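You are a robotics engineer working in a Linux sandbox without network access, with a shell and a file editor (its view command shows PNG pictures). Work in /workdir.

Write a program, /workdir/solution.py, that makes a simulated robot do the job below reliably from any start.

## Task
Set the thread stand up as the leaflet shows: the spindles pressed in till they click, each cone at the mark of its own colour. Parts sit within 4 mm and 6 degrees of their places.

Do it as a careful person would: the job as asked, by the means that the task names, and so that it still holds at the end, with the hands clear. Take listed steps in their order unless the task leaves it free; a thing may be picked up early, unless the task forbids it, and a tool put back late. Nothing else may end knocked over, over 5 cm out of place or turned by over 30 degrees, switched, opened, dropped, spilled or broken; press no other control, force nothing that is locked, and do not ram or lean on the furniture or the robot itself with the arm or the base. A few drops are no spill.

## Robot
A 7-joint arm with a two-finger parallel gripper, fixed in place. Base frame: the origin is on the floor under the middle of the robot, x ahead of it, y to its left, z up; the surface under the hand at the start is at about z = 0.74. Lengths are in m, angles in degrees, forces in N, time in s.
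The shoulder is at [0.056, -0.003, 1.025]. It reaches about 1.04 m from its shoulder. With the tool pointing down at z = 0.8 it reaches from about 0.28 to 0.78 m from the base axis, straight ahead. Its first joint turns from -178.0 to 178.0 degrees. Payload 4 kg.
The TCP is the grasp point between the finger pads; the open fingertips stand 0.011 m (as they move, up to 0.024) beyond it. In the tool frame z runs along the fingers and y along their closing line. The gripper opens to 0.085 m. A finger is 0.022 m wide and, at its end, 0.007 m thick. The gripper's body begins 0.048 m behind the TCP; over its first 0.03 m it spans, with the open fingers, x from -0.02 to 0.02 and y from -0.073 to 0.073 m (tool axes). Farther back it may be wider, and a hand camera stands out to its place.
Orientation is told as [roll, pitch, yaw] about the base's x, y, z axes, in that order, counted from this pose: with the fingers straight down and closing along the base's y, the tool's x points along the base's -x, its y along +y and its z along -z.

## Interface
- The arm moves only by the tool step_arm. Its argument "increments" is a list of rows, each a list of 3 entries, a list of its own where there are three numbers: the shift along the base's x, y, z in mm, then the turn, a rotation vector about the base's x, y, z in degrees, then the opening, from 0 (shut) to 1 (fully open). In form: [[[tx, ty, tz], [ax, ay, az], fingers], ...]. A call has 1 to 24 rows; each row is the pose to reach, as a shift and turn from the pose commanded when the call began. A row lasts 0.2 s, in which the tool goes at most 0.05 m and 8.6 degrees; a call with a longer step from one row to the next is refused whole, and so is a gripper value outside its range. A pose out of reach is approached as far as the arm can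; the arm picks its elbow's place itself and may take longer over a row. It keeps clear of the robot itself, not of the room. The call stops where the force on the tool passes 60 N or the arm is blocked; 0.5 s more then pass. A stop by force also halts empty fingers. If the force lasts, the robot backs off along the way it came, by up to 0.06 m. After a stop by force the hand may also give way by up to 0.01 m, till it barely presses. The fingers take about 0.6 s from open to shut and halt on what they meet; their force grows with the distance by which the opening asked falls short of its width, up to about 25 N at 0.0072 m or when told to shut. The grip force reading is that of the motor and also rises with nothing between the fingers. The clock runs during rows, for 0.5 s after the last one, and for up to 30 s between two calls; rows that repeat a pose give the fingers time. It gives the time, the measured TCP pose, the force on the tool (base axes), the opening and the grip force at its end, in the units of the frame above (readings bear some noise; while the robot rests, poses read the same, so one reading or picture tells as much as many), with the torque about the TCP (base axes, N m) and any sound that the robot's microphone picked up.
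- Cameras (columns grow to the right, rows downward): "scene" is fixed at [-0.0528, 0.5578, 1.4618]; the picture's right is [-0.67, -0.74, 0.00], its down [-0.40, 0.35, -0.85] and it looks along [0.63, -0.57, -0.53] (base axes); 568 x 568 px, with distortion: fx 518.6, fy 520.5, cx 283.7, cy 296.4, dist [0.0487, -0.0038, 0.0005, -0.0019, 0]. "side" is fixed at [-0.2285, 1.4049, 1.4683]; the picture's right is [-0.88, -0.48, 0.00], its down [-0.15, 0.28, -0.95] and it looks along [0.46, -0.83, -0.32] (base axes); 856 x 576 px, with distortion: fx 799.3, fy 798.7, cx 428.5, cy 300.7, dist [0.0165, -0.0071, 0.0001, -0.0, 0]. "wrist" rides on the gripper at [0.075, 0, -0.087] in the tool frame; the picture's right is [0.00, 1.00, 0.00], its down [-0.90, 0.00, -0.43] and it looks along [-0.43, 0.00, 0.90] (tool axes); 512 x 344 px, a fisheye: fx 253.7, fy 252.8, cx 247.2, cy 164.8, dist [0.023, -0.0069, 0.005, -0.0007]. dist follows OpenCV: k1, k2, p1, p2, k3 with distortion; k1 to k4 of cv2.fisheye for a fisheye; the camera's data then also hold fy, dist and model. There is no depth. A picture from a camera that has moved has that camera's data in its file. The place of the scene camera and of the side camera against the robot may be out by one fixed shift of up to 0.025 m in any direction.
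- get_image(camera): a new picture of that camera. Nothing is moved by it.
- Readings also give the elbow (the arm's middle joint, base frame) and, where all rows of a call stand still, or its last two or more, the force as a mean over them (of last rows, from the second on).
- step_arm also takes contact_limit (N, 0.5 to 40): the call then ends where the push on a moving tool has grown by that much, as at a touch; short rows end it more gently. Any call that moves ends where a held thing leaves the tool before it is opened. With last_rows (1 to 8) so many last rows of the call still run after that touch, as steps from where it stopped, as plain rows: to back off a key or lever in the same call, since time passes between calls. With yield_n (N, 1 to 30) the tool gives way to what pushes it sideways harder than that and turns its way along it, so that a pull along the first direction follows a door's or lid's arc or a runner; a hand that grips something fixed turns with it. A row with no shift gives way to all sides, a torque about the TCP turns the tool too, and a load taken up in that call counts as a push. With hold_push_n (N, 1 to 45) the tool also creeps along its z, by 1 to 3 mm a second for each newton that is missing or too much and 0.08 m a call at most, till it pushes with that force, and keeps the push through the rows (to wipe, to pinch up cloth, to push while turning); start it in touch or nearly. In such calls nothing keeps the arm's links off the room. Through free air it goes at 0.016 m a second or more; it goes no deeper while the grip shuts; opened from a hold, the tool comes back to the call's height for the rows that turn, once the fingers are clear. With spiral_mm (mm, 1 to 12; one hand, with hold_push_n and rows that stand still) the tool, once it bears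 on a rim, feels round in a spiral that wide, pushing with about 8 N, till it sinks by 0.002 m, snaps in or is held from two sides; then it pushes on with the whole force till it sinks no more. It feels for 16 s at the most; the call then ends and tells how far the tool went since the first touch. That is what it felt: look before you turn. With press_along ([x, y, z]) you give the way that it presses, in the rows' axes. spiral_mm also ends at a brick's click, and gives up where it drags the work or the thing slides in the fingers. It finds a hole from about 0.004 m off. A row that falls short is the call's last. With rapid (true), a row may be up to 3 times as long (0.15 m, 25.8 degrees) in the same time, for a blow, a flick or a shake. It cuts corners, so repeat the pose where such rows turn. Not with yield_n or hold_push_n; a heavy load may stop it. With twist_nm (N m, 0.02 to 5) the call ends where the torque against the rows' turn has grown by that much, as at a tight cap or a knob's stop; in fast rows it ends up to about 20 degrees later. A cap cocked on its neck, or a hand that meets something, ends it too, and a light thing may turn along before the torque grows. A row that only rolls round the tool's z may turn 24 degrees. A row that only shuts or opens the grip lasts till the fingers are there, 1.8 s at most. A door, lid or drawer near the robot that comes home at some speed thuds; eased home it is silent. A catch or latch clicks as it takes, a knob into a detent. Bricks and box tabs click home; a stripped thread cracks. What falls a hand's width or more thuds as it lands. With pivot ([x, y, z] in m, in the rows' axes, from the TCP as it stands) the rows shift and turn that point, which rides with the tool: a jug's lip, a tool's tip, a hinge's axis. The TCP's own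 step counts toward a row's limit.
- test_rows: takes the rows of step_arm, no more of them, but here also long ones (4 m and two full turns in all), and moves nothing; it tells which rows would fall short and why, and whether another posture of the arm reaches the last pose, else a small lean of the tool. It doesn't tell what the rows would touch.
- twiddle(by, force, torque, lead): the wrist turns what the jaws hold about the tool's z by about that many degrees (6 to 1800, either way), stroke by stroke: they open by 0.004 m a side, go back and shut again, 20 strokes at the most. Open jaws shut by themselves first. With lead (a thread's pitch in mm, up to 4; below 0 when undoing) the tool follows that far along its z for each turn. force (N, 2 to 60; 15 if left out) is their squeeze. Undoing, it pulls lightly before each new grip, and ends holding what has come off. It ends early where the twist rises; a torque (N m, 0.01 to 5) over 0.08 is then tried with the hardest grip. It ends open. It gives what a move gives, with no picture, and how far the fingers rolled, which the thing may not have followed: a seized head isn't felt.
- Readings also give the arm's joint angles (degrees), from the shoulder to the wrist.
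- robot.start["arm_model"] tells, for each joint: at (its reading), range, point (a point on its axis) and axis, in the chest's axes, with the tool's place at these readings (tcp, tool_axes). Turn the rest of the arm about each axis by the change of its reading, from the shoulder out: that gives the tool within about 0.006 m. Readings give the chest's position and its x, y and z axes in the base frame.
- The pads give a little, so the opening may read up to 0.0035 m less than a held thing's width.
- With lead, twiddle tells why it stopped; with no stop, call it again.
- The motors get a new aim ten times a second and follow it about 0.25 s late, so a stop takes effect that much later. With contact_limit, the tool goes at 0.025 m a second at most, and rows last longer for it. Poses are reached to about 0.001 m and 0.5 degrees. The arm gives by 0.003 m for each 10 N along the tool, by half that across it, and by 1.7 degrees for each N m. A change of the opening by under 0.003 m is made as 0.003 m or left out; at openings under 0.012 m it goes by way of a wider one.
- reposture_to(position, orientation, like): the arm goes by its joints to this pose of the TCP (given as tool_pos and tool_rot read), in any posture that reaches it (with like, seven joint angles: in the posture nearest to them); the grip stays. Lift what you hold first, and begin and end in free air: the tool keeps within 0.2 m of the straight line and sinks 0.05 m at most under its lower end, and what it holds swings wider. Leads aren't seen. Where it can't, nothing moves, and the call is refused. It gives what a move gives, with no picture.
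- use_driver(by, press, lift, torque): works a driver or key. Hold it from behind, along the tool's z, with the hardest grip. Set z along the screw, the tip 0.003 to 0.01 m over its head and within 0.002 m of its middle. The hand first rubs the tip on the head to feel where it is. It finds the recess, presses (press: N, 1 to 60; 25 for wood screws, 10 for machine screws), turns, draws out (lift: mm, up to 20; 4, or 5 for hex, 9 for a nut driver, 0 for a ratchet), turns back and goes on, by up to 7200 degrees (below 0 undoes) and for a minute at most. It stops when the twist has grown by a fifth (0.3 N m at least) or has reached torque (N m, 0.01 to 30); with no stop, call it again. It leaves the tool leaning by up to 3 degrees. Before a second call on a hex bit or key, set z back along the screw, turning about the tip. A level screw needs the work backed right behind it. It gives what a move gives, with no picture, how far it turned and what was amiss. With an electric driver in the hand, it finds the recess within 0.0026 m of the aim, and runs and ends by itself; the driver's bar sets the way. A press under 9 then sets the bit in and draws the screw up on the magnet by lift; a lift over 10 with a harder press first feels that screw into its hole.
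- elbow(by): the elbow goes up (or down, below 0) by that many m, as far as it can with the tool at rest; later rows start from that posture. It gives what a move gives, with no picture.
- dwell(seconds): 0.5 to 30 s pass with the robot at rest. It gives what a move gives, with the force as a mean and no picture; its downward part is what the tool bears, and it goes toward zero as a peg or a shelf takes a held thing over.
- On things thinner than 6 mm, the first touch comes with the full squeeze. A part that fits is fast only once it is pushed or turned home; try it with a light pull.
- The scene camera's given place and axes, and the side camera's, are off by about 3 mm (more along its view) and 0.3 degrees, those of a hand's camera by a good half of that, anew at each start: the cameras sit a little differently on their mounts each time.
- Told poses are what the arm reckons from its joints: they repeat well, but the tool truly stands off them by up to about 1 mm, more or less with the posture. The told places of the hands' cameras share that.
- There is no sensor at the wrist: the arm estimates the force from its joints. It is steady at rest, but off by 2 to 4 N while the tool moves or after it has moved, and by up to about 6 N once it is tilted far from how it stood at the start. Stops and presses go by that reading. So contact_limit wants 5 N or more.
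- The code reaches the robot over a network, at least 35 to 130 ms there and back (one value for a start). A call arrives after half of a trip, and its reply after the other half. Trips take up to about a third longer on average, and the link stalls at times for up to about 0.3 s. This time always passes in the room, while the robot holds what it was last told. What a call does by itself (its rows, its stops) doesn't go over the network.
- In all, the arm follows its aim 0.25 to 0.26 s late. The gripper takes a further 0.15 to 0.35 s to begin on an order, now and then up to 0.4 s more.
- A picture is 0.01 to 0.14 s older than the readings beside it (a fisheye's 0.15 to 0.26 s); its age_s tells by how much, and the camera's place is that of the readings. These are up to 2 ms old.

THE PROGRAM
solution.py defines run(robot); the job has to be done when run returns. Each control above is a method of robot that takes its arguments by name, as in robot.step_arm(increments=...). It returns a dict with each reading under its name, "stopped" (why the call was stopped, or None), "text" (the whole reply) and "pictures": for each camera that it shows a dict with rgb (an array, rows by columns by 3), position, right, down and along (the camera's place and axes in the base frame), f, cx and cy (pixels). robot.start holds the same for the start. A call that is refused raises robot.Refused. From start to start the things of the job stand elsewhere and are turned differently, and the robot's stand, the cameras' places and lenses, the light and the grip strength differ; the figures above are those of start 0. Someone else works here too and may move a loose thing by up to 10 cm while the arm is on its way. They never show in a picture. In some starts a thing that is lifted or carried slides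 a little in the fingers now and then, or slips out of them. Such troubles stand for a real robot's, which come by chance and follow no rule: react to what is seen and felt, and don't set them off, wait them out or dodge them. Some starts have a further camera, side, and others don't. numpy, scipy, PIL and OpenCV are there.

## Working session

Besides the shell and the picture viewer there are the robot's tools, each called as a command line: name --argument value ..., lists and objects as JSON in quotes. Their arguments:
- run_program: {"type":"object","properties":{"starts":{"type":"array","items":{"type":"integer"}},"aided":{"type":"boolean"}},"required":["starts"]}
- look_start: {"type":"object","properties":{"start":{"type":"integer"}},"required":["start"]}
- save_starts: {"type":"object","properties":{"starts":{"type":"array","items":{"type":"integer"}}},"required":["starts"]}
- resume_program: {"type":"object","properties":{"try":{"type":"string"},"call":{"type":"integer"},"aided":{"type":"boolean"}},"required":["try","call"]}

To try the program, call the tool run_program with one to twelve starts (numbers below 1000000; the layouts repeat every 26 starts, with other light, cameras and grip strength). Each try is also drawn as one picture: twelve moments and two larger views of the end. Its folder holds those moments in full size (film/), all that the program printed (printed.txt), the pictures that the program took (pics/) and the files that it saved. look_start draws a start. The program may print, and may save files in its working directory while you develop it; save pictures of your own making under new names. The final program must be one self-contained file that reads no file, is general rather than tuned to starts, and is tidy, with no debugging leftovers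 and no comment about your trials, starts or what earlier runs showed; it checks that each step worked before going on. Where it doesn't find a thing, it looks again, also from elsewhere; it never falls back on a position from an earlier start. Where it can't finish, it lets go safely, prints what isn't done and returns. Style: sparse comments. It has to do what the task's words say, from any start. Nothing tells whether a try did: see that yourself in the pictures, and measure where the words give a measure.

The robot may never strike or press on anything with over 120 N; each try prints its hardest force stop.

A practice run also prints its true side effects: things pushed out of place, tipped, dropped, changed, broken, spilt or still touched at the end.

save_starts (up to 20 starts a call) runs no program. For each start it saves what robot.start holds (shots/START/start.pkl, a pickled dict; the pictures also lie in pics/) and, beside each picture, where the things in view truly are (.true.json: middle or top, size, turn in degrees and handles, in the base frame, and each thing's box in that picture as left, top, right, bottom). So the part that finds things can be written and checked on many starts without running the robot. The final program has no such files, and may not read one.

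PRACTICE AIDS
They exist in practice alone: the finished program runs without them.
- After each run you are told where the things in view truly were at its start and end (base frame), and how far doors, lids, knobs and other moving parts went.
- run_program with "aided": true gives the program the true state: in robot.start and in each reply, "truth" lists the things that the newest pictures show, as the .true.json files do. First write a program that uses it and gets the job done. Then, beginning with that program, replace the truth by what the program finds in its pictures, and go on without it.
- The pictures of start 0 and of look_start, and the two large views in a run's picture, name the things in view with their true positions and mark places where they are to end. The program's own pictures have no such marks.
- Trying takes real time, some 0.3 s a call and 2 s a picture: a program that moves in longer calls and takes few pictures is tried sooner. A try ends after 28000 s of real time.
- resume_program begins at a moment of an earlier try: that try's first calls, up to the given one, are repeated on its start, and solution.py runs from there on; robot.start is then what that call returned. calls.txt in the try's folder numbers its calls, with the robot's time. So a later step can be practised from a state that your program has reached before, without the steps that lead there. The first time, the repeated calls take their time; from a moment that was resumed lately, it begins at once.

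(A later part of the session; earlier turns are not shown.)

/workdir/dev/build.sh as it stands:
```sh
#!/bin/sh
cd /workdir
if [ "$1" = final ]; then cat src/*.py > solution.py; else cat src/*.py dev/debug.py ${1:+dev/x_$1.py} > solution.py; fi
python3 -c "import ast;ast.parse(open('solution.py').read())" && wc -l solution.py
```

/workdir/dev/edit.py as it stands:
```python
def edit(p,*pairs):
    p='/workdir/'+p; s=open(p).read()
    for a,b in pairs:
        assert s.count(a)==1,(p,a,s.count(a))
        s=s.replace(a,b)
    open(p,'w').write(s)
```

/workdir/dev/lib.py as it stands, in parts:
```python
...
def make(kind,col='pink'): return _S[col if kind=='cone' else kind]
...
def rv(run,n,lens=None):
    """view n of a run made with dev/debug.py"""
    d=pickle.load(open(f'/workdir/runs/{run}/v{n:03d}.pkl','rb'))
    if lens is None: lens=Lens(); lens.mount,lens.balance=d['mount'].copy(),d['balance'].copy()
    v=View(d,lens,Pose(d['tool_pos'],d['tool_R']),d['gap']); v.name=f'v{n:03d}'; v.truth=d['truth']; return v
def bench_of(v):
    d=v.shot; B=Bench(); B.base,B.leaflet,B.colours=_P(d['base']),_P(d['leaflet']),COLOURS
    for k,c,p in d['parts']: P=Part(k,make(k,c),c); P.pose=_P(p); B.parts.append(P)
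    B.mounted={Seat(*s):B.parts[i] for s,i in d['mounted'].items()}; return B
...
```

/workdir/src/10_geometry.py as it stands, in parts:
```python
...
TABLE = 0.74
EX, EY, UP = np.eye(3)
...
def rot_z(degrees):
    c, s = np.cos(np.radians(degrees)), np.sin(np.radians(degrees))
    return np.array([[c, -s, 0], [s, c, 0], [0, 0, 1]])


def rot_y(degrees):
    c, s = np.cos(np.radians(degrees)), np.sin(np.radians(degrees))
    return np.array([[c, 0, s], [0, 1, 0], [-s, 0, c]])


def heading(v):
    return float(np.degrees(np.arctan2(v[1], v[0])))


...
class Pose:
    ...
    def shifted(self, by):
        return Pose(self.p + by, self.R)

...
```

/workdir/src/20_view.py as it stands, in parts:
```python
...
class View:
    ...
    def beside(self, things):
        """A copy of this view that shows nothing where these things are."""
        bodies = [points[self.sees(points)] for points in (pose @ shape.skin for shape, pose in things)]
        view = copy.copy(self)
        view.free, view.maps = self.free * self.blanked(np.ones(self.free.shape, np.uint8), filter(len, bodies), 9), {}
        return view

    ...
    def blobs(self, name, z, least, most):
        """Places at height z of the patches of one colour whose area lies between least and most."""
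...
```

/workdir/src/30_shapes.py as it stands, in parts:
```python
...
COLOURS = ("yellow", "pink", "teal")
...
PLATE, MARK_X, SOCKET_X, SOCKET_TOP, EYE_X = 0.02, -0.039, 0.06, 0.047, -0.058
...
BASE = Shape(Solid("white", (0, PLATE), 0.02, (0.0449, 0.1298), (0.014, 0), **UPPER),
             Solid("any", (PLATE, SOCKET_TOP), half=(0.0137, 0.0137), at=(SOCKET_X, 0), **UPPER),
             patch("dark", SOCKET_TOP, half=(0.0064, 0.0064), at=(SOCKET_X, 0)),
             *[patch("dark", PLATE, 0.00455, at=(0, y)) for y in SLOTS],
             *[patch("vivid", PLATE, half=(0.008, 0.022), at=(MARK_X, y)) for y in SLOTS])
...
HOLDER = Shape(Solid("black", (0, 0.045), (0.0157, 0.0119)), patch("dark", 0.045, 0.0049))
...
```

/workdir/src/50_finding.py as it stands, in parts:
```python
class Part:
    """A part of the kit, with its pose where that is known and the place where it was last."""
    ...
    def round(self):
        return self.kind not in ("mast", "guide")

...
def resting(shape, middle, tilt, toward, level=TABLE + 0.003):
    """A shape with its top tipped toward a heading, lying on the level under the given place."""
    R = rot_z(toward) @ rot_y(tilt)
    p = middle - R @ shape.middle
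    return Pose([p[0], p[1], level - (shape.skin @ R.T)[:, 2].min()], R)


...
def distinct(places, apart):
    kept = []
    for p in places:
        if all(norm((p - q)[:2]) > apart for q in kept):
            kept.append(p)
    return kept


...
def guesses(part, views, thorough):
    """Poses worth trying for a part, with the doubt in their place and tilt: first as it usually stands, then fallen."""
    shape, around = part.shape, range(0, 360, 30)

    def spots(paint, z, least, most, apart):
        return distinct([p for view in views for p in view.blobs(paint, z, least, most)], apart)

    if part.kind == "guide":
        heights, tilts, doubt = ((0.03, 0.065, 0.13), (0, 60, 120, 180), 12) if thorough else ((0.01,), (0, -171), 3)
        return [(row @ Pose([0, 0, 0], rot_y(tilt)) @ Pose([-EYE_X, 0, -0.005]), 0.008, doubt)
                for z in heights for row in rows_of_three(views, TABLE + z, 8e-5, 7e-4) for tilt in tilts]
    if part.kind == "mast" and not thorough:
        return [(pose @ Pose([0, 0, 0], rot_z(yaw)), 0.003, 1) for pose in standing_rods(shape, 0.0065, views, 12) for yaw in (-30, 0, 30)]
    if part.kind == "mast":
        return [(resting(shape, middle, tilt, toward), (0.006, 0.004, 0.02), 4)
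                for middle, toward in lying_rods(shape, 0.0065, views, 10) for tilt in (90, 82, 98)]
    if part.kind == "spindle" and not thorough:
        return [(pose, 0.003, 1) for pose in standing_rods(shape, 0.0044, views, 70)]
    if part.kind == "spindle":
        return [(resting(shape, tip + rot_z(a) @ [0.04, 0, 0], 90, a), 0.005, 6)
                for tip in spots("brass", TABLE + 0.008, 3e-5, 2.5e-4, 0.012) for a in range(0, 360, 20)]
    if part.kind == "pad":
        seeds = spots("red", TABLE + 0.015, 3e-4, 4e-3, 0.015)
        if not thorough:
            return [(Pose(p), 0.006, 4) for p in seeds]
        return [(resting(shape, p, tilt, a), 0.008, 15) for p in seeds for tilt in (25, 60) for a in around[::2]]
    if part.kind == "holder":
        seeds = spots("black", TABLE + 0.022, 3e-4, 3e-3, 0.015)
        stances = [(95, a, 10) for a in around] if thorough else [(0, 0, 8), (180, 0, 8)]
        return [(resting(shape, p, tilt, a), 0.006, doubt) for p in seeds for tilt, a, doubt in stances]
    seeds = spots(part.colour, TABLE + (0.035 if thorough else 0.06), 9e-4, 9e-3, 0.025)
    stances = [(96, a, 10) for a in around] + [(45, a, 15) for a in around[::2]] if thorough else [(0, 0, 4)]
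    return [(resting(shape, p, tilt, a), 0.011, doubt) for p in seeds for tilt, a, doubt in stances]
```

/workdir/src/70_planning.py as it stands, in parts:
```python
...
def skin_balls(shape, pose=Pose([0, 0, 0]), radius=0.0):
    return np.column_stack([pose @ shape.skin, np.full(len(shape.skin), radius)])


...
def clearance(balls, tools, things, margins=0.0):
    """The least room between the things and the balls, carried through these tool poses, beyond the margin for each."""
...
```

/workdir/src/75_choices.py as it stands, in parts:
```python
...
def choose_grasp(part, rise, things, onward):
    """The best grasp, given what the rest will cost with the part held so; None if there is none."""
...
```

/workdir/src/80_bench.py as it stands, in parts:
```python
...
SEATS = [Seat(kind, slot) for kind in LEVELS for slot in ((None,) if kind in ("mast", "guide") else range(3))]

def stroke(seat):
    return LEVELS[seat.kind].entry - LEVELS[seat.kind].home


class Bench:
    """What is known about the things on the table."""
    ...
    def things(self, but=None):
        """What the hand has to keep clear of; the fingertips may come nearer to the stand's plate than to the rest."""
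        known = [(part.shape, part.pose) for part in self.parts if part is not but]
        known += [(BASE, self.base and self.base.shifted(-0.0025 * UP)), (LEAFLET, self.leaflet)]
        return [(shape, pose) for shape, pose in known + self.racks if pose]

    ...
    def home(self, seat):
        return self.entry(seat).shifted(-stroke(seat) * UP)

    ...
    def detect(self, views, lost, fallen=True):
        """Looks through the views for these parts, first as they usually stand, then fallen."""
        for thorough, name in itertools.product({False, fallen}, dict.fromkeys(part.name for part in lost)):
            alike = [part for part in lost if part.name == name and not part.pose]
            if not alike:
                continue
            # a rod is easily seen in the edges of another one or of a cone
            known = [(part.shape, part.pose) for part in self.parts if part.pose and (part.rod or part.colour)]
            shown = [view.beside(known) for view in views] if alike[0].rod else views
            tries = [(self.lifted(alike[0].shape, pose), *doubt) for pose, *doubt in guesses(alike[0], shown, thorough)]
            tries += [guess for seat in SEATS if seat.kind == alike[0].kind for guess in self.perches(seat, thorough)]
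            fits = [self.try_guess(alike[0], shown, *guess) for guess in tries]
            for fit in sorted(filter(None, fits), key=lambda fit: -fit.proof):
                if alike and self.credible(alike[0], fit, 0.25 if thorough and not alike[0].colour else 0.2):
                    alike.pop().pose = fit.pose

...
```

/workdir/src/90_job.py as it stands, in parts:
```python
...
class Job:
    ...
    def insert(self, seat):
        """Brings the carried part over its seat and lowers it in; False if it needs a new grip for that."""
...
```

View /workdir/v/a.png

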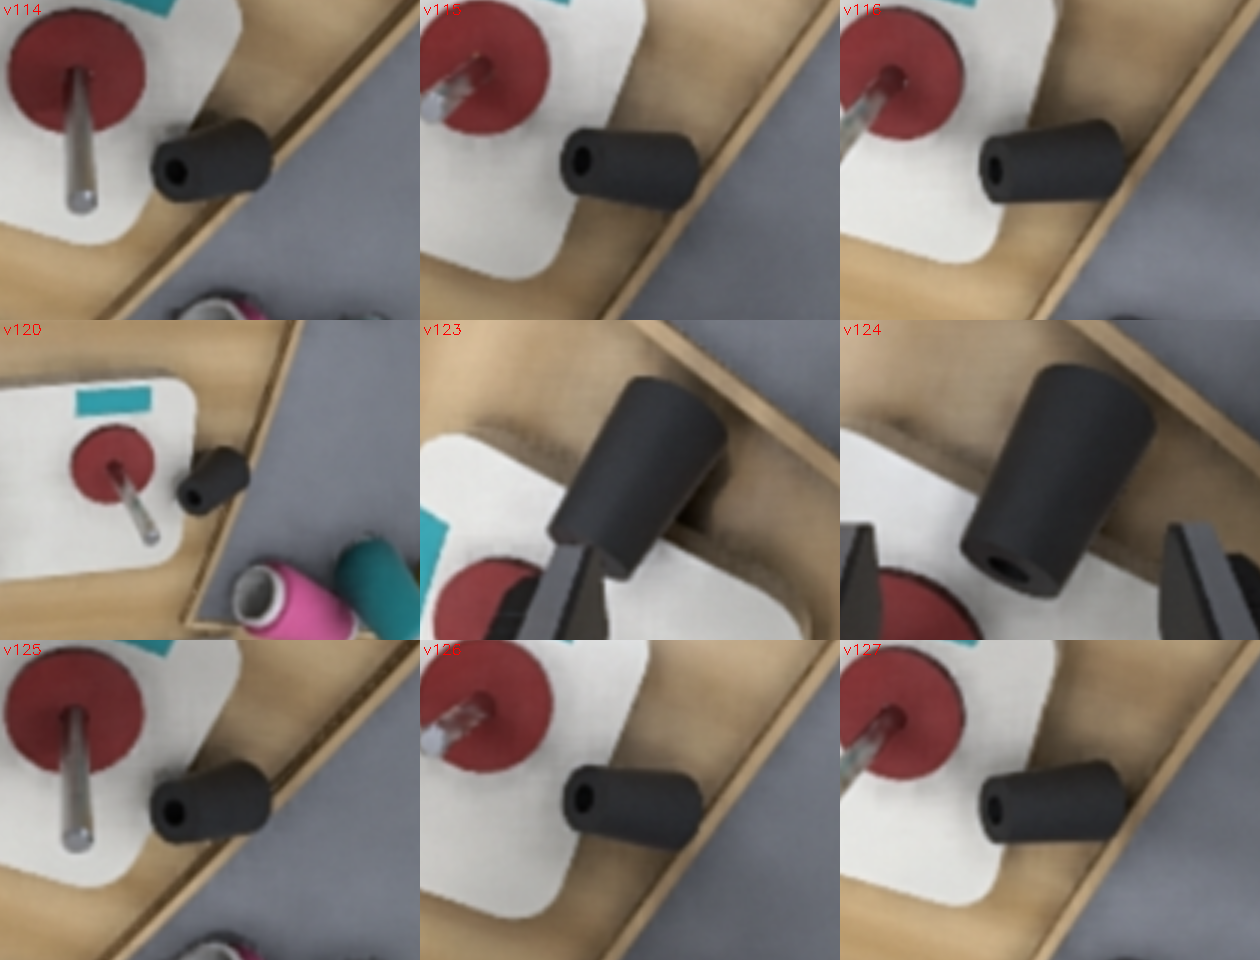

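```bash
cd /workdir && cat > /tmp/e.py <<'EOF'
import sys; sys.path.insert(0,'dev')
from edit import edit
edit('src/50_finding.py',
("""    shape, around = part.shape, range(0, 360, 30)

    def spots(paint, z, least, most, apart):
        return distinct([p for view in views for p in view.blobs(paint, z, least, most)], apart)
""","""    shape = part.shape

    def spots(paint, z, least, most, apart):
        return distinct([p for view in views for p in view.blobs(paint, z, least, most)], apart)

    def tipped(tilts, step, doubt):
        return [(tilt, toward, doubt) for tilt in tilts for toward in range(0, 360, step)]
"""),
("""        return [(resting(shape, tip + rot_z(a) @ [0.04, 0, 0], 90, a), 0.005, 6)
                for tip in spots("brass", TABLE + 0.008, 3e-5, 2.5e-4, 0.012) for a in range(0, 360, 20)]
    if part.kind == "pad":
        seeds = spots("red", TABLE + 0.015, 3e-4, 4e-3, 0.015)
        if not thorough:
            return [(Pose(p), 0.006, 4) for p in seeds]
        return [(resting(shape, p, tilt, a), 0.008, 15) for p in seeds for tilt in (25, 60) for a in around[::2]]
""","""        return [(resting(shape, tip + rot_z(a) @ [0.04, 0, 0], tilt, a), 0.005, doubt)
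                for tip in spots("brass", TABLE + 0.008, 3e-5, 2.5e-4, 0.012) for tilt, a, doubt in tipped((90, 70, 110), 20, 6)]
    if part.kind == "pad":
        seeds = spots("red", TABLE + 0.015, 3e-4, 4e-3, 0.015)
        if not thorough:
            return [(Pose(p), 0.006, 4) for p in seeds]
        return [(resting(shape, p, tilt, a), 0.008, doubt) for p in seeds for tilt, a, doubt in tipped((25, 60), 60, 15)]
"""),
("""[(95, a, 10) for a in around] if thorough""","""tipped((95,), 30, 10) + tipped((30, 62, 130), 45, 14) if thorough"""),
("""[(96, a, 10) for a in around] + [(45, a, 15) for a in around[::2]] if thorough""","""tipped((96,), 30, 10) + tipped((40, 70, 120), 45, 14) if thorough"""))
EOF
python3 /tmp/e.py && dev/build.sh && cat > dev/t61.py <<'EOF'
exec(open('/workdir/dev/lib.py').read())
run='024_start148'
for ns in ((114,115,116),(117,118,119,120,121,122),(125,126,127),(128,129,130,131,132,133),(152,153,154),(176,177,178),(229,230,231)):
    V=[rv(run,n) for n in ns]; B=bench_of(V[0]); lost=[p for p in B.parts if not p.pose]; t0=time.time()
    B.detect(V,lost)
    for p in lost: print(ns,p.name,None if not p.pose else (p.middle*1e3,round(p.pose.tilt),round(heading(p.pose.axis))),f'{time.time()-t0:.1f}s',flush=True)
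EOF
python3 dev/t61.py; cat dev/x_drop.py; cat dev/gd.sh
```

```text
1815 solution.py
(114, 115, 116) holder (array([632.23,  12.71, 764.77]), 50, -90) 8.5s
(117, 118, 119, 120, 121, 122) holder (array([631.32,  12.59, 766.08]), 50, -90) 27.8s
(125, 126, 127) holder (array([631.39,  12.79, 765.94]), 50, -90) 5.1s
(128, 129, 130, 131, 132, 133) holder (array([631.26,  12.53, 765.82]), 50, -90) 29.2s
(152, 153, 154) holder (array([ 643.06, -163.98,  771.63]), 0, 122) 0.5s
(176, 177, 178) holder (array([632.35,  14.92, 765.23]), 50, -89) 25.2s
(229, 230, 231) holder (array([ 646.23, -138.77,  771.69]), 0, 141) 1.2s

_D.cap=2600; _leg=Hand.leg; _DROPS=['spindle','pad','holder','cone','mast','guide']; _skip={}
def _dleg(s,goal,joints):
    if s.part and s.part.kind in _DROPS and norm((goal.p-s.arm.aim.p)[:2])>0.08:
        rng=np.random.default_rng(int(abs(s.arm.tool.p.sum())*1e5)); k=s.part.kind
        _skip[k]=_skip.get(k,rng.integers(1,4) if k not in('mast','guide') else 1)-1
        if _skip[k]<=0:
            _DROPS.remove(k); q=s.arm.joints+rng.uniform(.1,.9)*(joints-s.arm.joints); _leg(s,tool_at(q),q)
            _log('!! TEST DROP',k,_f(s.arm.tool.p)); _D.short.append('testdrop'); s.arm.fingers(GRIPS[k].width+.012); s.arm.fingers(0); s.look()
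    return _leg(s,goal,joints)
Hand.leg=_dleg
#!/bin/sh
# gd.sh "x,y,z" N STOP
sed "s/@SPOT@/($1)/; s/@N@/$2/; s/@STOP@/$3/" /workdir/dev/x_gdrop.tpl > /workdir/dev/x_gdrop.py; /workdir/dev/build.sh gdrop
```

```bash
cd /workdir && cat > /tmp/e.py <<'EOF'
import sys; sys.path.insert(0,'dev')
from edit import edit
edit('src/80_bench.py',
("""            # a rod is easily seen in the edges of another one or of a cone
            known = [(part.shape, part.pose) for part in self.parts if part.pose and (part.rod or part.colour)]
            shown = [view.beside(known) for view in views] if alike[0].rod else views
""","""            known = [(part.shape, part.pose) for part in self.parts if part.pose and part.kind in DECOYS.get(name, ())]
            shown = [view.beside(known) for view in views] if known else views
"""),
("""

def stroke(seat):""","""# in whose edges a lost part is easily seen
DECOYS = {"spindle": ("spindle", "mast", "cone"), "mast": ("spindle", "cone"), "holder": ("holder",)}


def stroke(seat):"""))
EOF
python3 /tmp/e.py && sed -n 1,16p src/80_bench.py && python3 dev/t61.py; dev/build.sh drop
```

```text
Seat = collections.namedtuple("Seat", "kind slot")
# heights of a part's foot over the table where it enters its seat and where it is home, and how far it may stand proud
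Levels = collections.namedtuple("Levels", "entry home proud")
LEVELS = {"spindle": Levels(PLATE, 0.006, 0.004), "pad": Levels(0.1, PLATE, 0.015), "holder": Levels(0.1, 0.026, 0.006),
          "cone": Levels(0.1, 0.026, 0.008), "mast": Levels(SOCKET_TOP, PLATE, 0.008), "guide": Levels(0.27, 0.252, 0.005)}
SEATS = [Seat(kind, slot) for kind in LEVELS for slot in ((None,) if kind in ("mast", "guide") else range(3))]
# in whose edges a lost part is easily seen
DECOYS = {"spindle": ("spindle", "mast", "cone"), "mast": ("spindle", "cone"), "holder": ("holder",)}


def stroke(seat):
    return LEVELS[seat.kind].entry - LEVELS[seat.kind].home


(114, 115, 116) holder (array([632.23,  12.71, 764.77]), 50, -90) 8.5s
(117, 118, 119, 120, 121, 122) holder (array([631.32,  12.59, 766.08]), 50, -90) 22.4s
(125, 126, 127) holder (array([631.39,  12.79, 765.94]), 50, -90) 4.5s
(128, 129, 130, 131, 132, 133) holder (array([631.26,  12.53, 765.82]), 50, -90) 26.6s
(152, 153, 154) holder None 5.3s
(176, 177, 178) holder (array([632.35,  14.92, 765.23]), 50, -89) 21.8s
(229, 230, 231) holder (array([634.76,  15.27, 765.21]), 88, -9) 13.9s
1827 solution.py
```

run_program --starts '[200,201,202,203,204,205,206,207]' --aided true

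```text
start 200: the program ran to its end; ended at 1308 s after 753 calls; force stops 0; side effects: none; picture: runs/025_start200/film.png
truly, at the start (base frame, m): guide mast middle [0.666, -0.415, 0.871], turned -77.0 degrees; thread guide middle [0.593, -0.493, 0.758], turned -77.0 degrees; felt pad middle [0.547, 0.27, 0.758], turned -102.0 degrees; cone holder middle [0.571, 0.369, 0.762], turned 135.0 degrees; teal thread cone middle [0.717, 0.152, 0.8], turned -100.0 degrees; felt pad middle [0.53, 0.191, 0.758], turned -102.0 degrees; cone holder middle [0.677, 0.334, 0.762], turned 31.0 degrees; pink thread cone middle [0.741, 0.1, 0.769], turned 152.0 degrees; felt pad middle [0.514, 0.113, 0.758], turned -102.0 degrees; cone holder middle [0.368, 0.076, 0.762], turned 140.0 degrees; yellow thread cone middle [0.733, 0.23, 0.8], turned -102.0 degrees; spool spindle middle [0.508, -0.441, 0.793], turned -77.0 degrees; spool spindle middle [0.523, -0.509, 0.793], turned -77.0 degrees; spool spindle middle [0.539, -0.578, 0.793], turned -77.0 degrees; cone tray middle [0.633, 0.17, 0.752], turned -102.0 degrees
truly, at the end (base frame, m): guide mast middle [0.671, -0.151, 0.885], turned -180.0 degrees; thread guide middle [0.64, -0.151, 1.003], turned -90.0 degrees; felt pad middle [0.614, -0.151, 0.763], turned -160.0 degrees; cone holder middle [0.613, -0.051, 0.788], turned 91.0 degrees; teal thread cone middle [0.612, -0.05, 0.82], turned 61.0 degrees; felt pad middle [0.614, -0.051, 0.763], turned -160.0 degrees; cone holder middle [0.615, -0.251, 0.788], turned -21.0 degrees; pink thread cone middle [0.614, -0.151, 0.82], turned 67.0 degrees; felt pad middle [0.614, -0.25, 0.763], turned -165.0 degrees; cone holder middle [0.614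, -0.151, 0.788], turned -151.0 degrees; yellow thread cone middle [0.616, -0.252, 0.82], turned -142.0 degrees; spool spindle middle [0.614, -0.051, 0.793], turned -37.0 degrees; spool spindle middle [0.614, -0.151, 0.793], turned -47.0 degrees; spool spindle middle [0.614, -0.251, 0.793], turned -57.0 degrees; thread stand base middle [0.628, -0.151, 0.763], turned -90.0 degrees
Trying again: the spindle slipped from the fingers.
Trying again: the pad slipped from the fingers.
Trying again: the holder slipped from the fingers.
Trying again: the holder is not where it was seen.
Trying again: the pink cone cannot be gripped where it is.
Trying again: the teal cone slipped from the fingers.
Trying again: the mast slipped from the fingers.
Trying again: the guide slipped from the fingers.
The thread stand is set up.
t 1307.8 pics 232 cpu 362 {'search': 9, 'spiral': 5, 'testdrop': 6, 'park': 1}

start 201: the program ran to its end; ended at 1008 s after 659 calls; force stops 0; side effects: none; picture: runs/025_start201/film.png
truly, at the start (base frame, m): guide mast middle [0.662, -0.409, 0.871], turned -81.0 degrees; thread guide middle [0.584, -0.482, 0.758], turned -81.0 degrees; felt pad middle [0.547, 0.269, 0.758], turned -102.0 degrees; cone holder middle [0.555, 0.382, 0.762], turned -24.0 degrees; teal thread cone middle [0.716, 0.152, 0.8], turned -102.0 degrees; felt pad middle [0.53, 0.191, 0.758], turned -102.0 degrees; cone holder middle [0.618, 0.172, 0.768], turned -102.0 degrees; pink thread cone middle [0.709, 0.065, 0.8], turned 135.0 degrees; felt pad middle [0.514, 0.113, 0.758], turned -102.0 degrees; cone holder middle [0.484, -0.043, 0.762], turned 18.0 degrees; yellow thread cone middle [0.733, 0.23, 0.8], turned -102.0 degrees; spool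 spindle middle [0.502, -0.424, 0.793], turned -81.0 degrees; spool spindle middle [0.513, -0.493, 0.793], turned -81.0 degrees; spool spindle middle [0.524, -0.563, 0.793], turned -81.0 degrees; cone tray middle [0.633, 0.169, 0.752], turned -102.0 degrees; thread stand base middle [0.628, -0.15, 0.763], turned -90.0 degrees
truly, at the end (base frame, m): guide mast middle [0.671, -0.15, 0.885], turned -90.0 degrees; thread guide middle [0.64, -0.15, 1.003], turned -90.0 degrees; felt pad middle [0.614, -0.15, 0.763], turned -153.0 degrees; cone holder middle [0.614, -0.15, 0.788], turned -70.0 degrees; teal thread cone middle [0.615, -0.05, 0.82], turned -45.0 degrees; felt pad middle [0.614, -0.05, 0.763], turned -147.0 degrees; cone holder middle [0.614, -0.25, 0.788], turned -142.0 degrees; pink thread cone middle [0.615, -0.15, 0.82], turned 115.0 degrees; felt pad middle [0.613, -0.25, 0.763], turned -151.0 degrees; cone holder middle [0.615, -0.05, 0.788], turned -18.0 degrees; yellow thread cone middle [0.615, -0.251, 0.82], turned -142.0 degrees; spool spindle middle [0.614, -0.05, 0.793], turned -41.0 degrees; spool spindle middle [0.614, -0.25, 0.793], turned 169.0 degrees; spool spindle middle [0.614, -0.15, 0.793], turned -42.0 degrees; thread stand base middle [0.628, -0.15, 0.763], turned -90.0 degrees
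Trying again: the spindle slipped from the fingers.
Trying again: the pad slipped from the fingers.
Trying again: the holder slipped from the fingers.
Trying again: the teal cone slipped from the fingers.
Trying again: the mast slipped from the fingers.
Trying again: the guide slipped from the fingers.
Trying again: the guide slipped from the fingers.
The thread stand is set up.
t 1007.6 pics 202 cpu 215 {'testdrop': 6, 'search': 7, 'spiral': 1, 'press': 1, 'park': 1}

start 202: the program ran to its end; ended at 1036 s after 683 calls; force stops 0; side effects: none; picture: runs/025_start202/film.png
truly, at the start (base frame, m): guide mast middle [0.679, -0.359, 0.871], turned -79.0 degrees; thread guide middle [0.604, -0.435, 0.758], turned -79.0 degrees; felt pad middle [0.547, 0.32, 0.758], turned -102.0 degrees; cone holder middle [0.676, 0.289, 0.768], turned 88.0 degrees; teal thread cone middle [0.716, 0.202, 0.8], turned -102.0 degrees; felt pad middle [0.53, 0.241, 0.758], turned -102.0 degrees; cone holder middle [0.601, 0.239, 0.768], turned 111.0 degrees; pink thread cone middle [0.75, 0.002, 0.763], turned 165.0 degrees; felt pad middle [0.514, 0.163, 0.758], turned -102.0 degrees; cone holder middle [0.515, 0.027, 0.762], turned 105.0 degrees; yellow thread cone middle [0.753, 0.268, 0.8], turned 17.0 degrees; spool spindle middle [0.52, -0.38, 0.793], turned -79.0 degrees; spool spindle middle [0.534, -0.448, 0.793], turned -79.0 degrees; spool spindle middle [0.547, -0.517, 0.793], turned -79.0 degrees; thread stand base middle [0.628, -0.1, 0.763], turned -90.0 degrees
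truly, at the end (base frame, m): guide mast middle [0.671, -0.1, 0.885], turned 0.0 degrees; thread guide middle [0.64, -0.1, 1.003], turned -90.0 degrees; felt pad middle [0.613, 0.0, 0.763], turned -41.0 degrees; cone holder middle [0.614, 0.001, 0.788], turned -33.0 degrees; teal thread cone middle [0.615, 0.0, 0.82], turned -123.0 degrees; felt pad middle [0.614, -0.1, 0.763], turned -142.0 degrees; cone holder middle [0.615, -0.1, 0.788], turned 71.0 degrees; pink thread cone middle [0.615, -0.101, 0.82], turned 126.0 degrees; felt pad middle [0.613, -0.2, 0.763], turned -156.0 degrees; cone holder middle [0.614, -0.201, 0.788], turned 76.0 degrees; yellow thread cone middle [0.614, -0.2, 0.82], turned -24.0 degrees; spool spindle middle [0.614, 0.0, 0.793], turned -41.0 degrees; spool spindle middle [0.614, -0.1, 0.793], turned -47.0 degrees; spool spindle middle [0.614, -0.2, 0.793], turned -34.0 degrees; thread stand base middle [0.628, -0.1, 0.763], turned -90.0 degrees
Trying again: the spindle slipped from the fingers.
Trying again: the pad slipped from the fingers.
Trying again: the way down to the pad is blocked.
Trying again: the pad slipped from the fingers.
Trying again: the holder slipped from the fingers.
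Trying again: the pink cone slipped from the fingers.
Trying again: the mast slipped from the fingers.
Trying again: the guide slipped from the fingers.
The thread stand is set up.
t 1035.7 pics 196 cpu 204 {'press': 1, 'testdrop': 6, 'search': 7, 'park': 1}

start 203: the program ran to its end; ended at 1168 s after 591 calls; force stops 0; side effects: none; picture: runs/025_start203/film.png
truly, at the start (base frame, m): guide mast middle [0.665, -0.366, 0.871], turned -77.0 degrees; thread guide middle [0.592, -0.443, 0.758], turned -77.0 degrees; felt pad middle [0.547, 0.319, 0.758], turned -102.0 degrees; cone holder middle [0.626, 0.437, 0.762], turned -55.0 degrees; teal thread cone middle [0.716, 0.202, 0.8], turned -102.0 degrees; felt pad middle [0.53, 0.241, 0.758], turned -102.0 degrees; cone holder middle [0.635, 0.324, 0.768], turned 32.0 degrees; pink thread cone middle [0.699, 0.123, 0.8], turned -102.0 degrees; felt pad middle [0.514, 0.163, 0.758], turned -102.0 degrees; cone holder middle [0.563, 0.136, 0.768], turned -85.0 degrees; yellow thread cone middle [0.733, 0.28, 0.8], turned -102.0 degrees; spool spindle middle [0.506, -0.391, 0.793], turned -77.0 degrees; spool spindle middle [0.522, -0.459, 0.793], turned -77.0 degrees; spool spindle middle [0.537, -0.527, 0.793], turned -77.0 degrees; thread stand base middle [0.628, -0.1, 0.763], turned -90.0 degrees; cone tray middle [0.633, 0.219, 0.752], turned -102.0 degrees
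truly, at the end (base frame, m): guide mast middle [0.664, -0.366, 0.871], turned -77.0 degrees; thread guide middle [0.591, -0.443, 0.758], turned -77.0 degrees; felt pad middle [0.614, -0.1, 0.763], turned -142.0 degrees; cone holder middle [0.614, -0.1, 0.788], turned 30.0 degrees; teal thread cone middle [0.71, 0.209, 0.8], turned -102.0 degrees; felt pad middle [0.614, -0.2, 0.763], turned -147.0 degrees; cone holder middle [0.614, -0.199, 0.788], turned -8.0 degrees; pink thread cone middle [0.693, 0.131, 0.8], turned -102.0 degrees; felt pad middle [0.614, 0.0, 0.763], turned 55.0 degrees; cone holder middle [0.651, -0.124, 0.777], turned -100.0 degrees; yellow thread cone middle [0.728, 0.287, 0.8], turned -103.0 degrees; spool spindle middle [0.614, -0.2, 0.793], turned 179.0 degrees; spool spindle middle [0.614, 0.0, 0.793], turned -37.0 degrees; spool spindle middle [0.614, -0.1, 0.793], turned -47.0 degrees; thread stand base middle [0.628, -0.1, 0.763], turned -90.0 degrees; leaflet middle [0.876, -0.1, 0.873], turned -90.0 degrees
Trying again: the spindle at the teal mark does not sit right.
Trying again: the spindle is not where it was seen.
Trying again: the spindle slipped from the fingers.
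Trying again: the pad slipped from the fingers.
Trying again: the pad slipped from the fingers.
Trying again: the holder slipped from the fingers.
Trying again: the holder cannot be gripped where it is.
Trying again: the holder cannot be gripped where it is.
Trying again: the holder cannot be gripped where it is.
Trying again: the holder slipped from the fingers.
Trying again: the holder cannot be gripped where it is.
Trying again: the holder slipped from the fingers.
Trying again: the holder cannot be gripped where it is.
Trying again: the holder cannot be gripped where it is.
Trying again: the holder cannot be gripped where it is.
Trying again: the holder cannot be gripped where it is.
Giving up: the holder cannot be gripped where it is.
Not done: holder at the teal mark, cone at the yellow mark, cone at the pink mark, cone at the teal mark, mast, guide.
t 1167.9 pics 182 cpu 386 {'testdrop': 3, 'spiral': 2, 'search': 15, 'park': 1}

start 204: the program ran to its end; ended at 993 s after 626 calls; force stops 0; side effects: none; picture: runs/025_start204/film.png
truly, at the start (base frame, m): guide mast middle [0.658, -0.396, 0.871], turned -85.0 degrees; thread guide middle [0.576, -0.465, 0.758], turned -85.0 degrees; felt pad middle [0.547, 0.319, 0.758], turned -102.0 degrees; cone holder middle [0.576, 0.428, 0.762], turned 65.0 degrees; teal thread cone middle [0.716, 0.202, 0.8], turned -102.0 degrees; felt pad middle [0.53, 0.241, 0.758], turned -102.0 degrees; cone holder middle [0.634, 0.249, 0.768], turned 98.0 degrees; pink thread cone middle [0.699, 0.123, 0.8], turned -102.0 degrees; felt pad middle [0.514, 0.163, 0.758], turned -102.0 degrees; cone holder middle [0.47, 0.092, 0.762], turned -115.0 degrees; yellow thread cone middle [0.735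, 0.274, 0.8], turned 143.0 degrees; spool spindle middle [0.498, -0.402, 0.793], turned -85.0 degrees; spool spindle middle [0.505, -0.471, 0.793], turned -85.0 degrees; spool spindle middle [0.512, -0.541, 0.793], turned -85.0 degrees; cone tray middle [0.633, 0.219, 0.752], turned -102.0 degrees
truly, at the end (base frame, m): guide mast middle [0.671, -0.1, 0.885], turned -90.0 degrees; thread guide middle [0.64, -0.1, 1.003], turned -90.0 degrees; felt pad middle [0.613, -0.101, 0.763], turned -171.0 degrees; cone holder middle [0.613, -0.1, 0.788], turned 14.0 degrees; teal thread cone middle [0.614, 0.0, 0.82], turned -140.0 degrees; felt pad middle [0.613, -0.201, 0.763], turned -154.0 degrees; cone holder middle [0.614, 0.0, 0.788], turned 98.0 degrees; pink thread cone middle [0.612, -0.1, 0.82], turned 165.0 degrees; felt pad middle [0.614, -0.001, 0.763], turned -145.0 degrees; cone holder middle [0.613, -0.2, 0.788], turned -179.0 degrees; yellow thread cone middle [0.613, -0.201, 0.82], turned 102.0 degrees; spool spindle middle [0.614, 0.0, 0.793], turned -44.0 degrees; spool spindle middle [0.614, -0.1, 0.793], turned -54.0 degrees; spool spindle middle [0.613, -0.2, 0.793], turned 50.0 degrees; thread stand base middle [0.628, -0.1, 0.763], turned -90.0 degrees
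Trying again: the spindle slipped from the fingers.
Trying again: there is no way to the pad.
Trying again: the pad slipped from the fingers.
Trying again: the holder slipped from the fingers.
Trying again: the pink cone slipped from the fingers.
Trying again: the mast slipped from the fingers.
Trying again: the guide slipped from the fingers.
The thread stand is set up.
t 992.7 pics 198 cpu 255 {'search': 8, 'press': 1, 'testdrop': 6, 'spiral': 1, 'park': 1}

start 205: the program ran to its end; ended at 1137 s after 719 calls; force stops 0; side effects: none; picture: runs/025_start205/film.png
truly, at the start (base frame, m): guide mast middle [0.67, -0.41, 0.871], turned -78.0 degrees; thread guide middle [0.597, -0.487, 0.758], turned -78.0 degrees; felt pad middle [0.547, 0.27, 0.758], turned -102.0 degrees; cone holder middle [0.625, 0.24, 0.768], turned 157.0 degrees; teal thread cone middle [0.716, 0.152, 0.8], turned -102.0 degrees; felt pad middle [0.53, 0.191, 0.758], turned -102.0 degrees; cone holder middle [0.635, 0.373, 0.762], turned 31.0 degrees; pink thread cone middle [0.699, 0.074, 0.8], turned -102.0 degrees; felt pad middle [0.514, 0.113, 0.758], turned -102.0 degrees; cone holder middle [0.481, 0.058, 0.762], turned -50.0 degrees; yellow thread cone middle [0.752, 0.222, 0.8], turned -130.0 degrees; spool spindle middle [0.512, -0.434, 0.793], turned -78.0 degrees; spool spindle middle [0.526, -0.502, 0.793], turned -78.0 degrees; spool spindle middle [0.541, -0.571, 0.793], turned -78.0 degrees; thread stand base middle [0.628, -0.15, 0.763], turned -90.0 degrees
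truly, at the end (base frame, m): guide mast middle [0.671, -0.15, 0.885], turned -90.0 degrees; thread guide middle [0.64, -0.15, 1.003], turned -90.0 degrees; felt pad middle [0.614, -0.15, 0.763], turned -129.0 degrees; cone holder middle [0.614, -0.05, 0.788], turned 111.0 degrees; teal thread cone middle [0.614, -0.05, 0.82], turned -109.0 degrees; felt pad middle [0.613, -0.25, 0.763], turned -162.0 degrees; cone holder middle [0.614, -0.15, 0.788], turned -19.0 degrees; pink thread cone middle [0.612, -0.15, 0.82], turned 172.0 degrees; felt pad middle [0.613, -0.05, 0.763], turned 128.0 degrees; cone holder middle [0.614, -0.25, 0.788], turned -109.0 degrees; yellow thread cone middle [0.614, -0.25, 0.82], turned 180.0 degrees; spool spindle middle [0.614, -0.05, 0.793], turned -38.0 degrees; spool spindle middle [0.614, -0.15, 0.793], turned -48.0 degrees; spool spindle middle [0.614, -0.25, 0.793], turned -79.0 degrees; thread stand base middle [0.628, -0.15, 0.763], turned -90.0 degrees
Trying again: the spindle slipped from the fingers.
Trying again: there is no way to the place of the spindle at the yellow mark.
Trying again: the pad slipped from the fingers.
Trying again: the holder slipped from the fingers.
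Trying again: the holder is not where it was seen.
Trying again: the pink cone slipped from the fingers.
Trying again: the teal cone is not where it was seen.
Trying again: the teal cone is not where it was seen.
Trying again: the mast slipped from the fingers.
Trying again: the guide slipped from the fingers.
The thread stand is set up.
t 1136.5 pics 223 cpu 227 {'press': 1, 'spiral': 1, 'testdrop': 6, 'search': 9, 'park': 3}

start 206: the program ran to its end; ended at 951 s after 627 calls; force stops 0; side effects: none; picture: runs/025_start206/film.png
truly, at the start (base frame, m): guide mast middle [0.664, -0.368, 0.871], turned -75.0 degrees; thread guide middle [0.594, -0.449, 0.758], turned -75.0 degrees; felt pad middle [0.547, 0.319, 0.758], turned -102.0 degrees; cone holder middle [0.635, 0.39, 0.762], turned -160.0 degrees; teal thread cone middle [0.716, 0.202, 0.8], turned -102.0 degrees; felt pad middle [0.53, 0.241, 0.758], turned -102.0 degrees; cone holder middle [0.565, 0.39, 0.762], turned -35.0 degrees; pink thread cone middle [0.699, 0.123, 0.8], turned -102.0 degrees; felt pad middle [0.514, 0.163, 0.758], turned -102.0 degrees; cone holder middle [0.492, -0.014, 0.762], turned 39.0 degrees; yellow thread cone middle [0.771, 0.264, 0.8], turned -104.0 degrees; spool spindle middle [0.507, -0.399, 0.793], turned -75.0 degrees; spool spindle middle [0.524, -0.467, 0.793], turned -75.0 degrees; spool spindle middle [0.542, -0.535, 0.793], turned -75.0 degrees; cone tray middle [0.633, 0.219, 0.752], turned -102.0 degrees
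truly, at the end (base frame, m): guide mast middle [0.671, -0.1, 0.885], turned -90.0 degrees; thread guide middle [0.64, -0.1, 1.003], turned -90.0 degrees; felt pad middle [0.614, -0.001, 0.763], turned -136.0 degrees; cone holder middle [0.615, -0.2, 0.788], turned 120.0 degrees; teal thread cone middle [0.614, 0.001, 0.82], turned -102.0 degrees; felt pad middle [0.614, -0.101, 0.763], turned -143.0 degrees; cone holder middle [0.614, -0.099, 0.788], turned -100.0 degrees; pink thread cone middle [0.614, -0.1, 0.82], turned -118.0 degrees; felt pad middle [0.614, -0.2, 0.763], turned -159.0 degrees; cone holder middle [0.614, 0.001, 0.788], turned 74.0 degrees; yellow thread cone middle [0.614, -0.2, 0.82], turned -145.0 degrees; spool spindle middle [0.614, 0.0, 0.793], turned -26.0 degrees; spool spindle middle [0.614, -0.2, 0.793], turned -51.0 degrees; spool spindle middle [0.614, -0.1, 0.793], turned -49.0 degrees; thread stand base middle [0.628, -0.1, 0.763], turned -90.0 degrees
Trying again: the spindle slipped from the fingers.
Trying again: the pad slipped from the fingers.
Trying again: the holder slipped from the fingers.
Trying again: the holder is not where it was seen.
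Trying again: the pink cone slipped from the fingers.
Trying again: the mast slipped from the fingers.
Trying again: the guide slipped from the fingers.
The thread stand is set up.
t 950.8 pics 204 cpu 202 {'search': 8, 'testdrop': 6, 'press': 1, 'park': 1}

start 207: the program ran to its end; ended at 1235 s after 771 calls; force stops 0; side effects: none; picture: runs/025_start207/film.png
truly, at the start (base frame, m): guide mast middle [0.668, -0.259, 0.871], turned -74.0 degrees; thread guide middle [0.599, -0.34, 0.758], turned -74.0 degrees; felt pad middle [0.547, 0.419, 0.758], turned -102.0 degrees; cone holder middle [0.673, 0.413, 0.768], turned 88.0 degrees; teal thread cone middle [0.716, 0.302, 0.8], turned -102.0 degrees; felt pad middle [0.53, 0.341, 0.758], turned -102.0 degrees; cone holder middle [0.61, 0.35, 0.768], turned -92.0 degrees; pink thread cone middle [0.7, 0.223, 0.8], turned -102.0 degrees; felt pad middle [0.514, 0.263, 0.758], turned -102.0 degrees; cone holder middle [0.563, 0.276, 0.768], turned -22.0 degrees; yellow thread cone middle [0.733, 0.38, 0.8], turned -102.0 degrees; spool spindle middle [0.511, -0.292, 0.793], turned -74.0 degrees; spool spindle middle [0.53, -0.36, 0.793], turned -74.0 degrees; spool spindle middle [0.55, -0.427, 0.793], turned -74.0 degrees; thread stand base middle [0.628, 0.0, 0.763], turned -90.0 degrees; spindle tray middle [0.627, -0.333, 0.76], turned -74.0 degrees
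truly, at the end (base frame, m): guide mast middle [0.672, 0.0, 0.885], turned 90.0 degrees; thread guide middle [0.64, 0.0, 1.003], turned -90.0 degrees; felt pad middle [0.614, -0.001, 0.763], turned -161.0 degrees; cone holder middle [0.614, 0.1, 0.788], turned 57.0 degrees; teal thread cone middle [0.614, 0.1, 0.82], turned -106.0 degrees; felt pad middle [0.614, 0.099, 0.763], turned -34.0 degrees; cone holder middle [0.615, 0.0, 0.788], turned -131.0 degrees; pink thread cone middle [0.615, 0.0, 0.82], turned -121.0 degrees; felt pad middle [0.614, -0.1, 0.763], turned -124.0 degrees; cone holder middle [0.615, -0.101, 0.788], turned -61.0 degrees; yellow thread cone middle [0.614, -0.101, 0.82], turned -141.0 degrees; spool spindle middle [0.614, 0.1, 0.793], turned -22.0 degrees; spool spindle middle [0.614, 0.0, 0.793], turned -34.0 degrees; spool spindle middle [0.614, -0.1, 0.793], turned -114.0 degrees; thread stand base middle [0.628, 0.0, 0.763], turned -90.0 degrees
Trying again: the spindle slipped from the fingers.
Trying again: the pad slipped from the fingers.
Trying again: there is no way to the place of the pad at the teal mark.
Trying again: the holder slipped from the fingers.
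Trying again: the teal cone slipped from the fingers.
Trying again: the mast slipped from the fingers.
Trying again: the mast is not where it was seen.
Trying again: the mast is not where it was seen.
Trying again: the mast is not where it was seen.
Trying again: the mast cannot be gripped where it is.
Trying again: the mast is not where it was seen.
Trying again: the mast cannot be gripped where it is.
Trying again: the mast is not where it was seen.
Trying again: the mast cannot be gripped where it is.
Trying again: the mast is not where it was seen.
Trying again: the guide slipped from the fingers.
The thread stand is set up.
t 1234.9 pics 243 cpu 248 {'spiral': 1, 'testdrop': 6, 'search': 15, 'park': 3}
```

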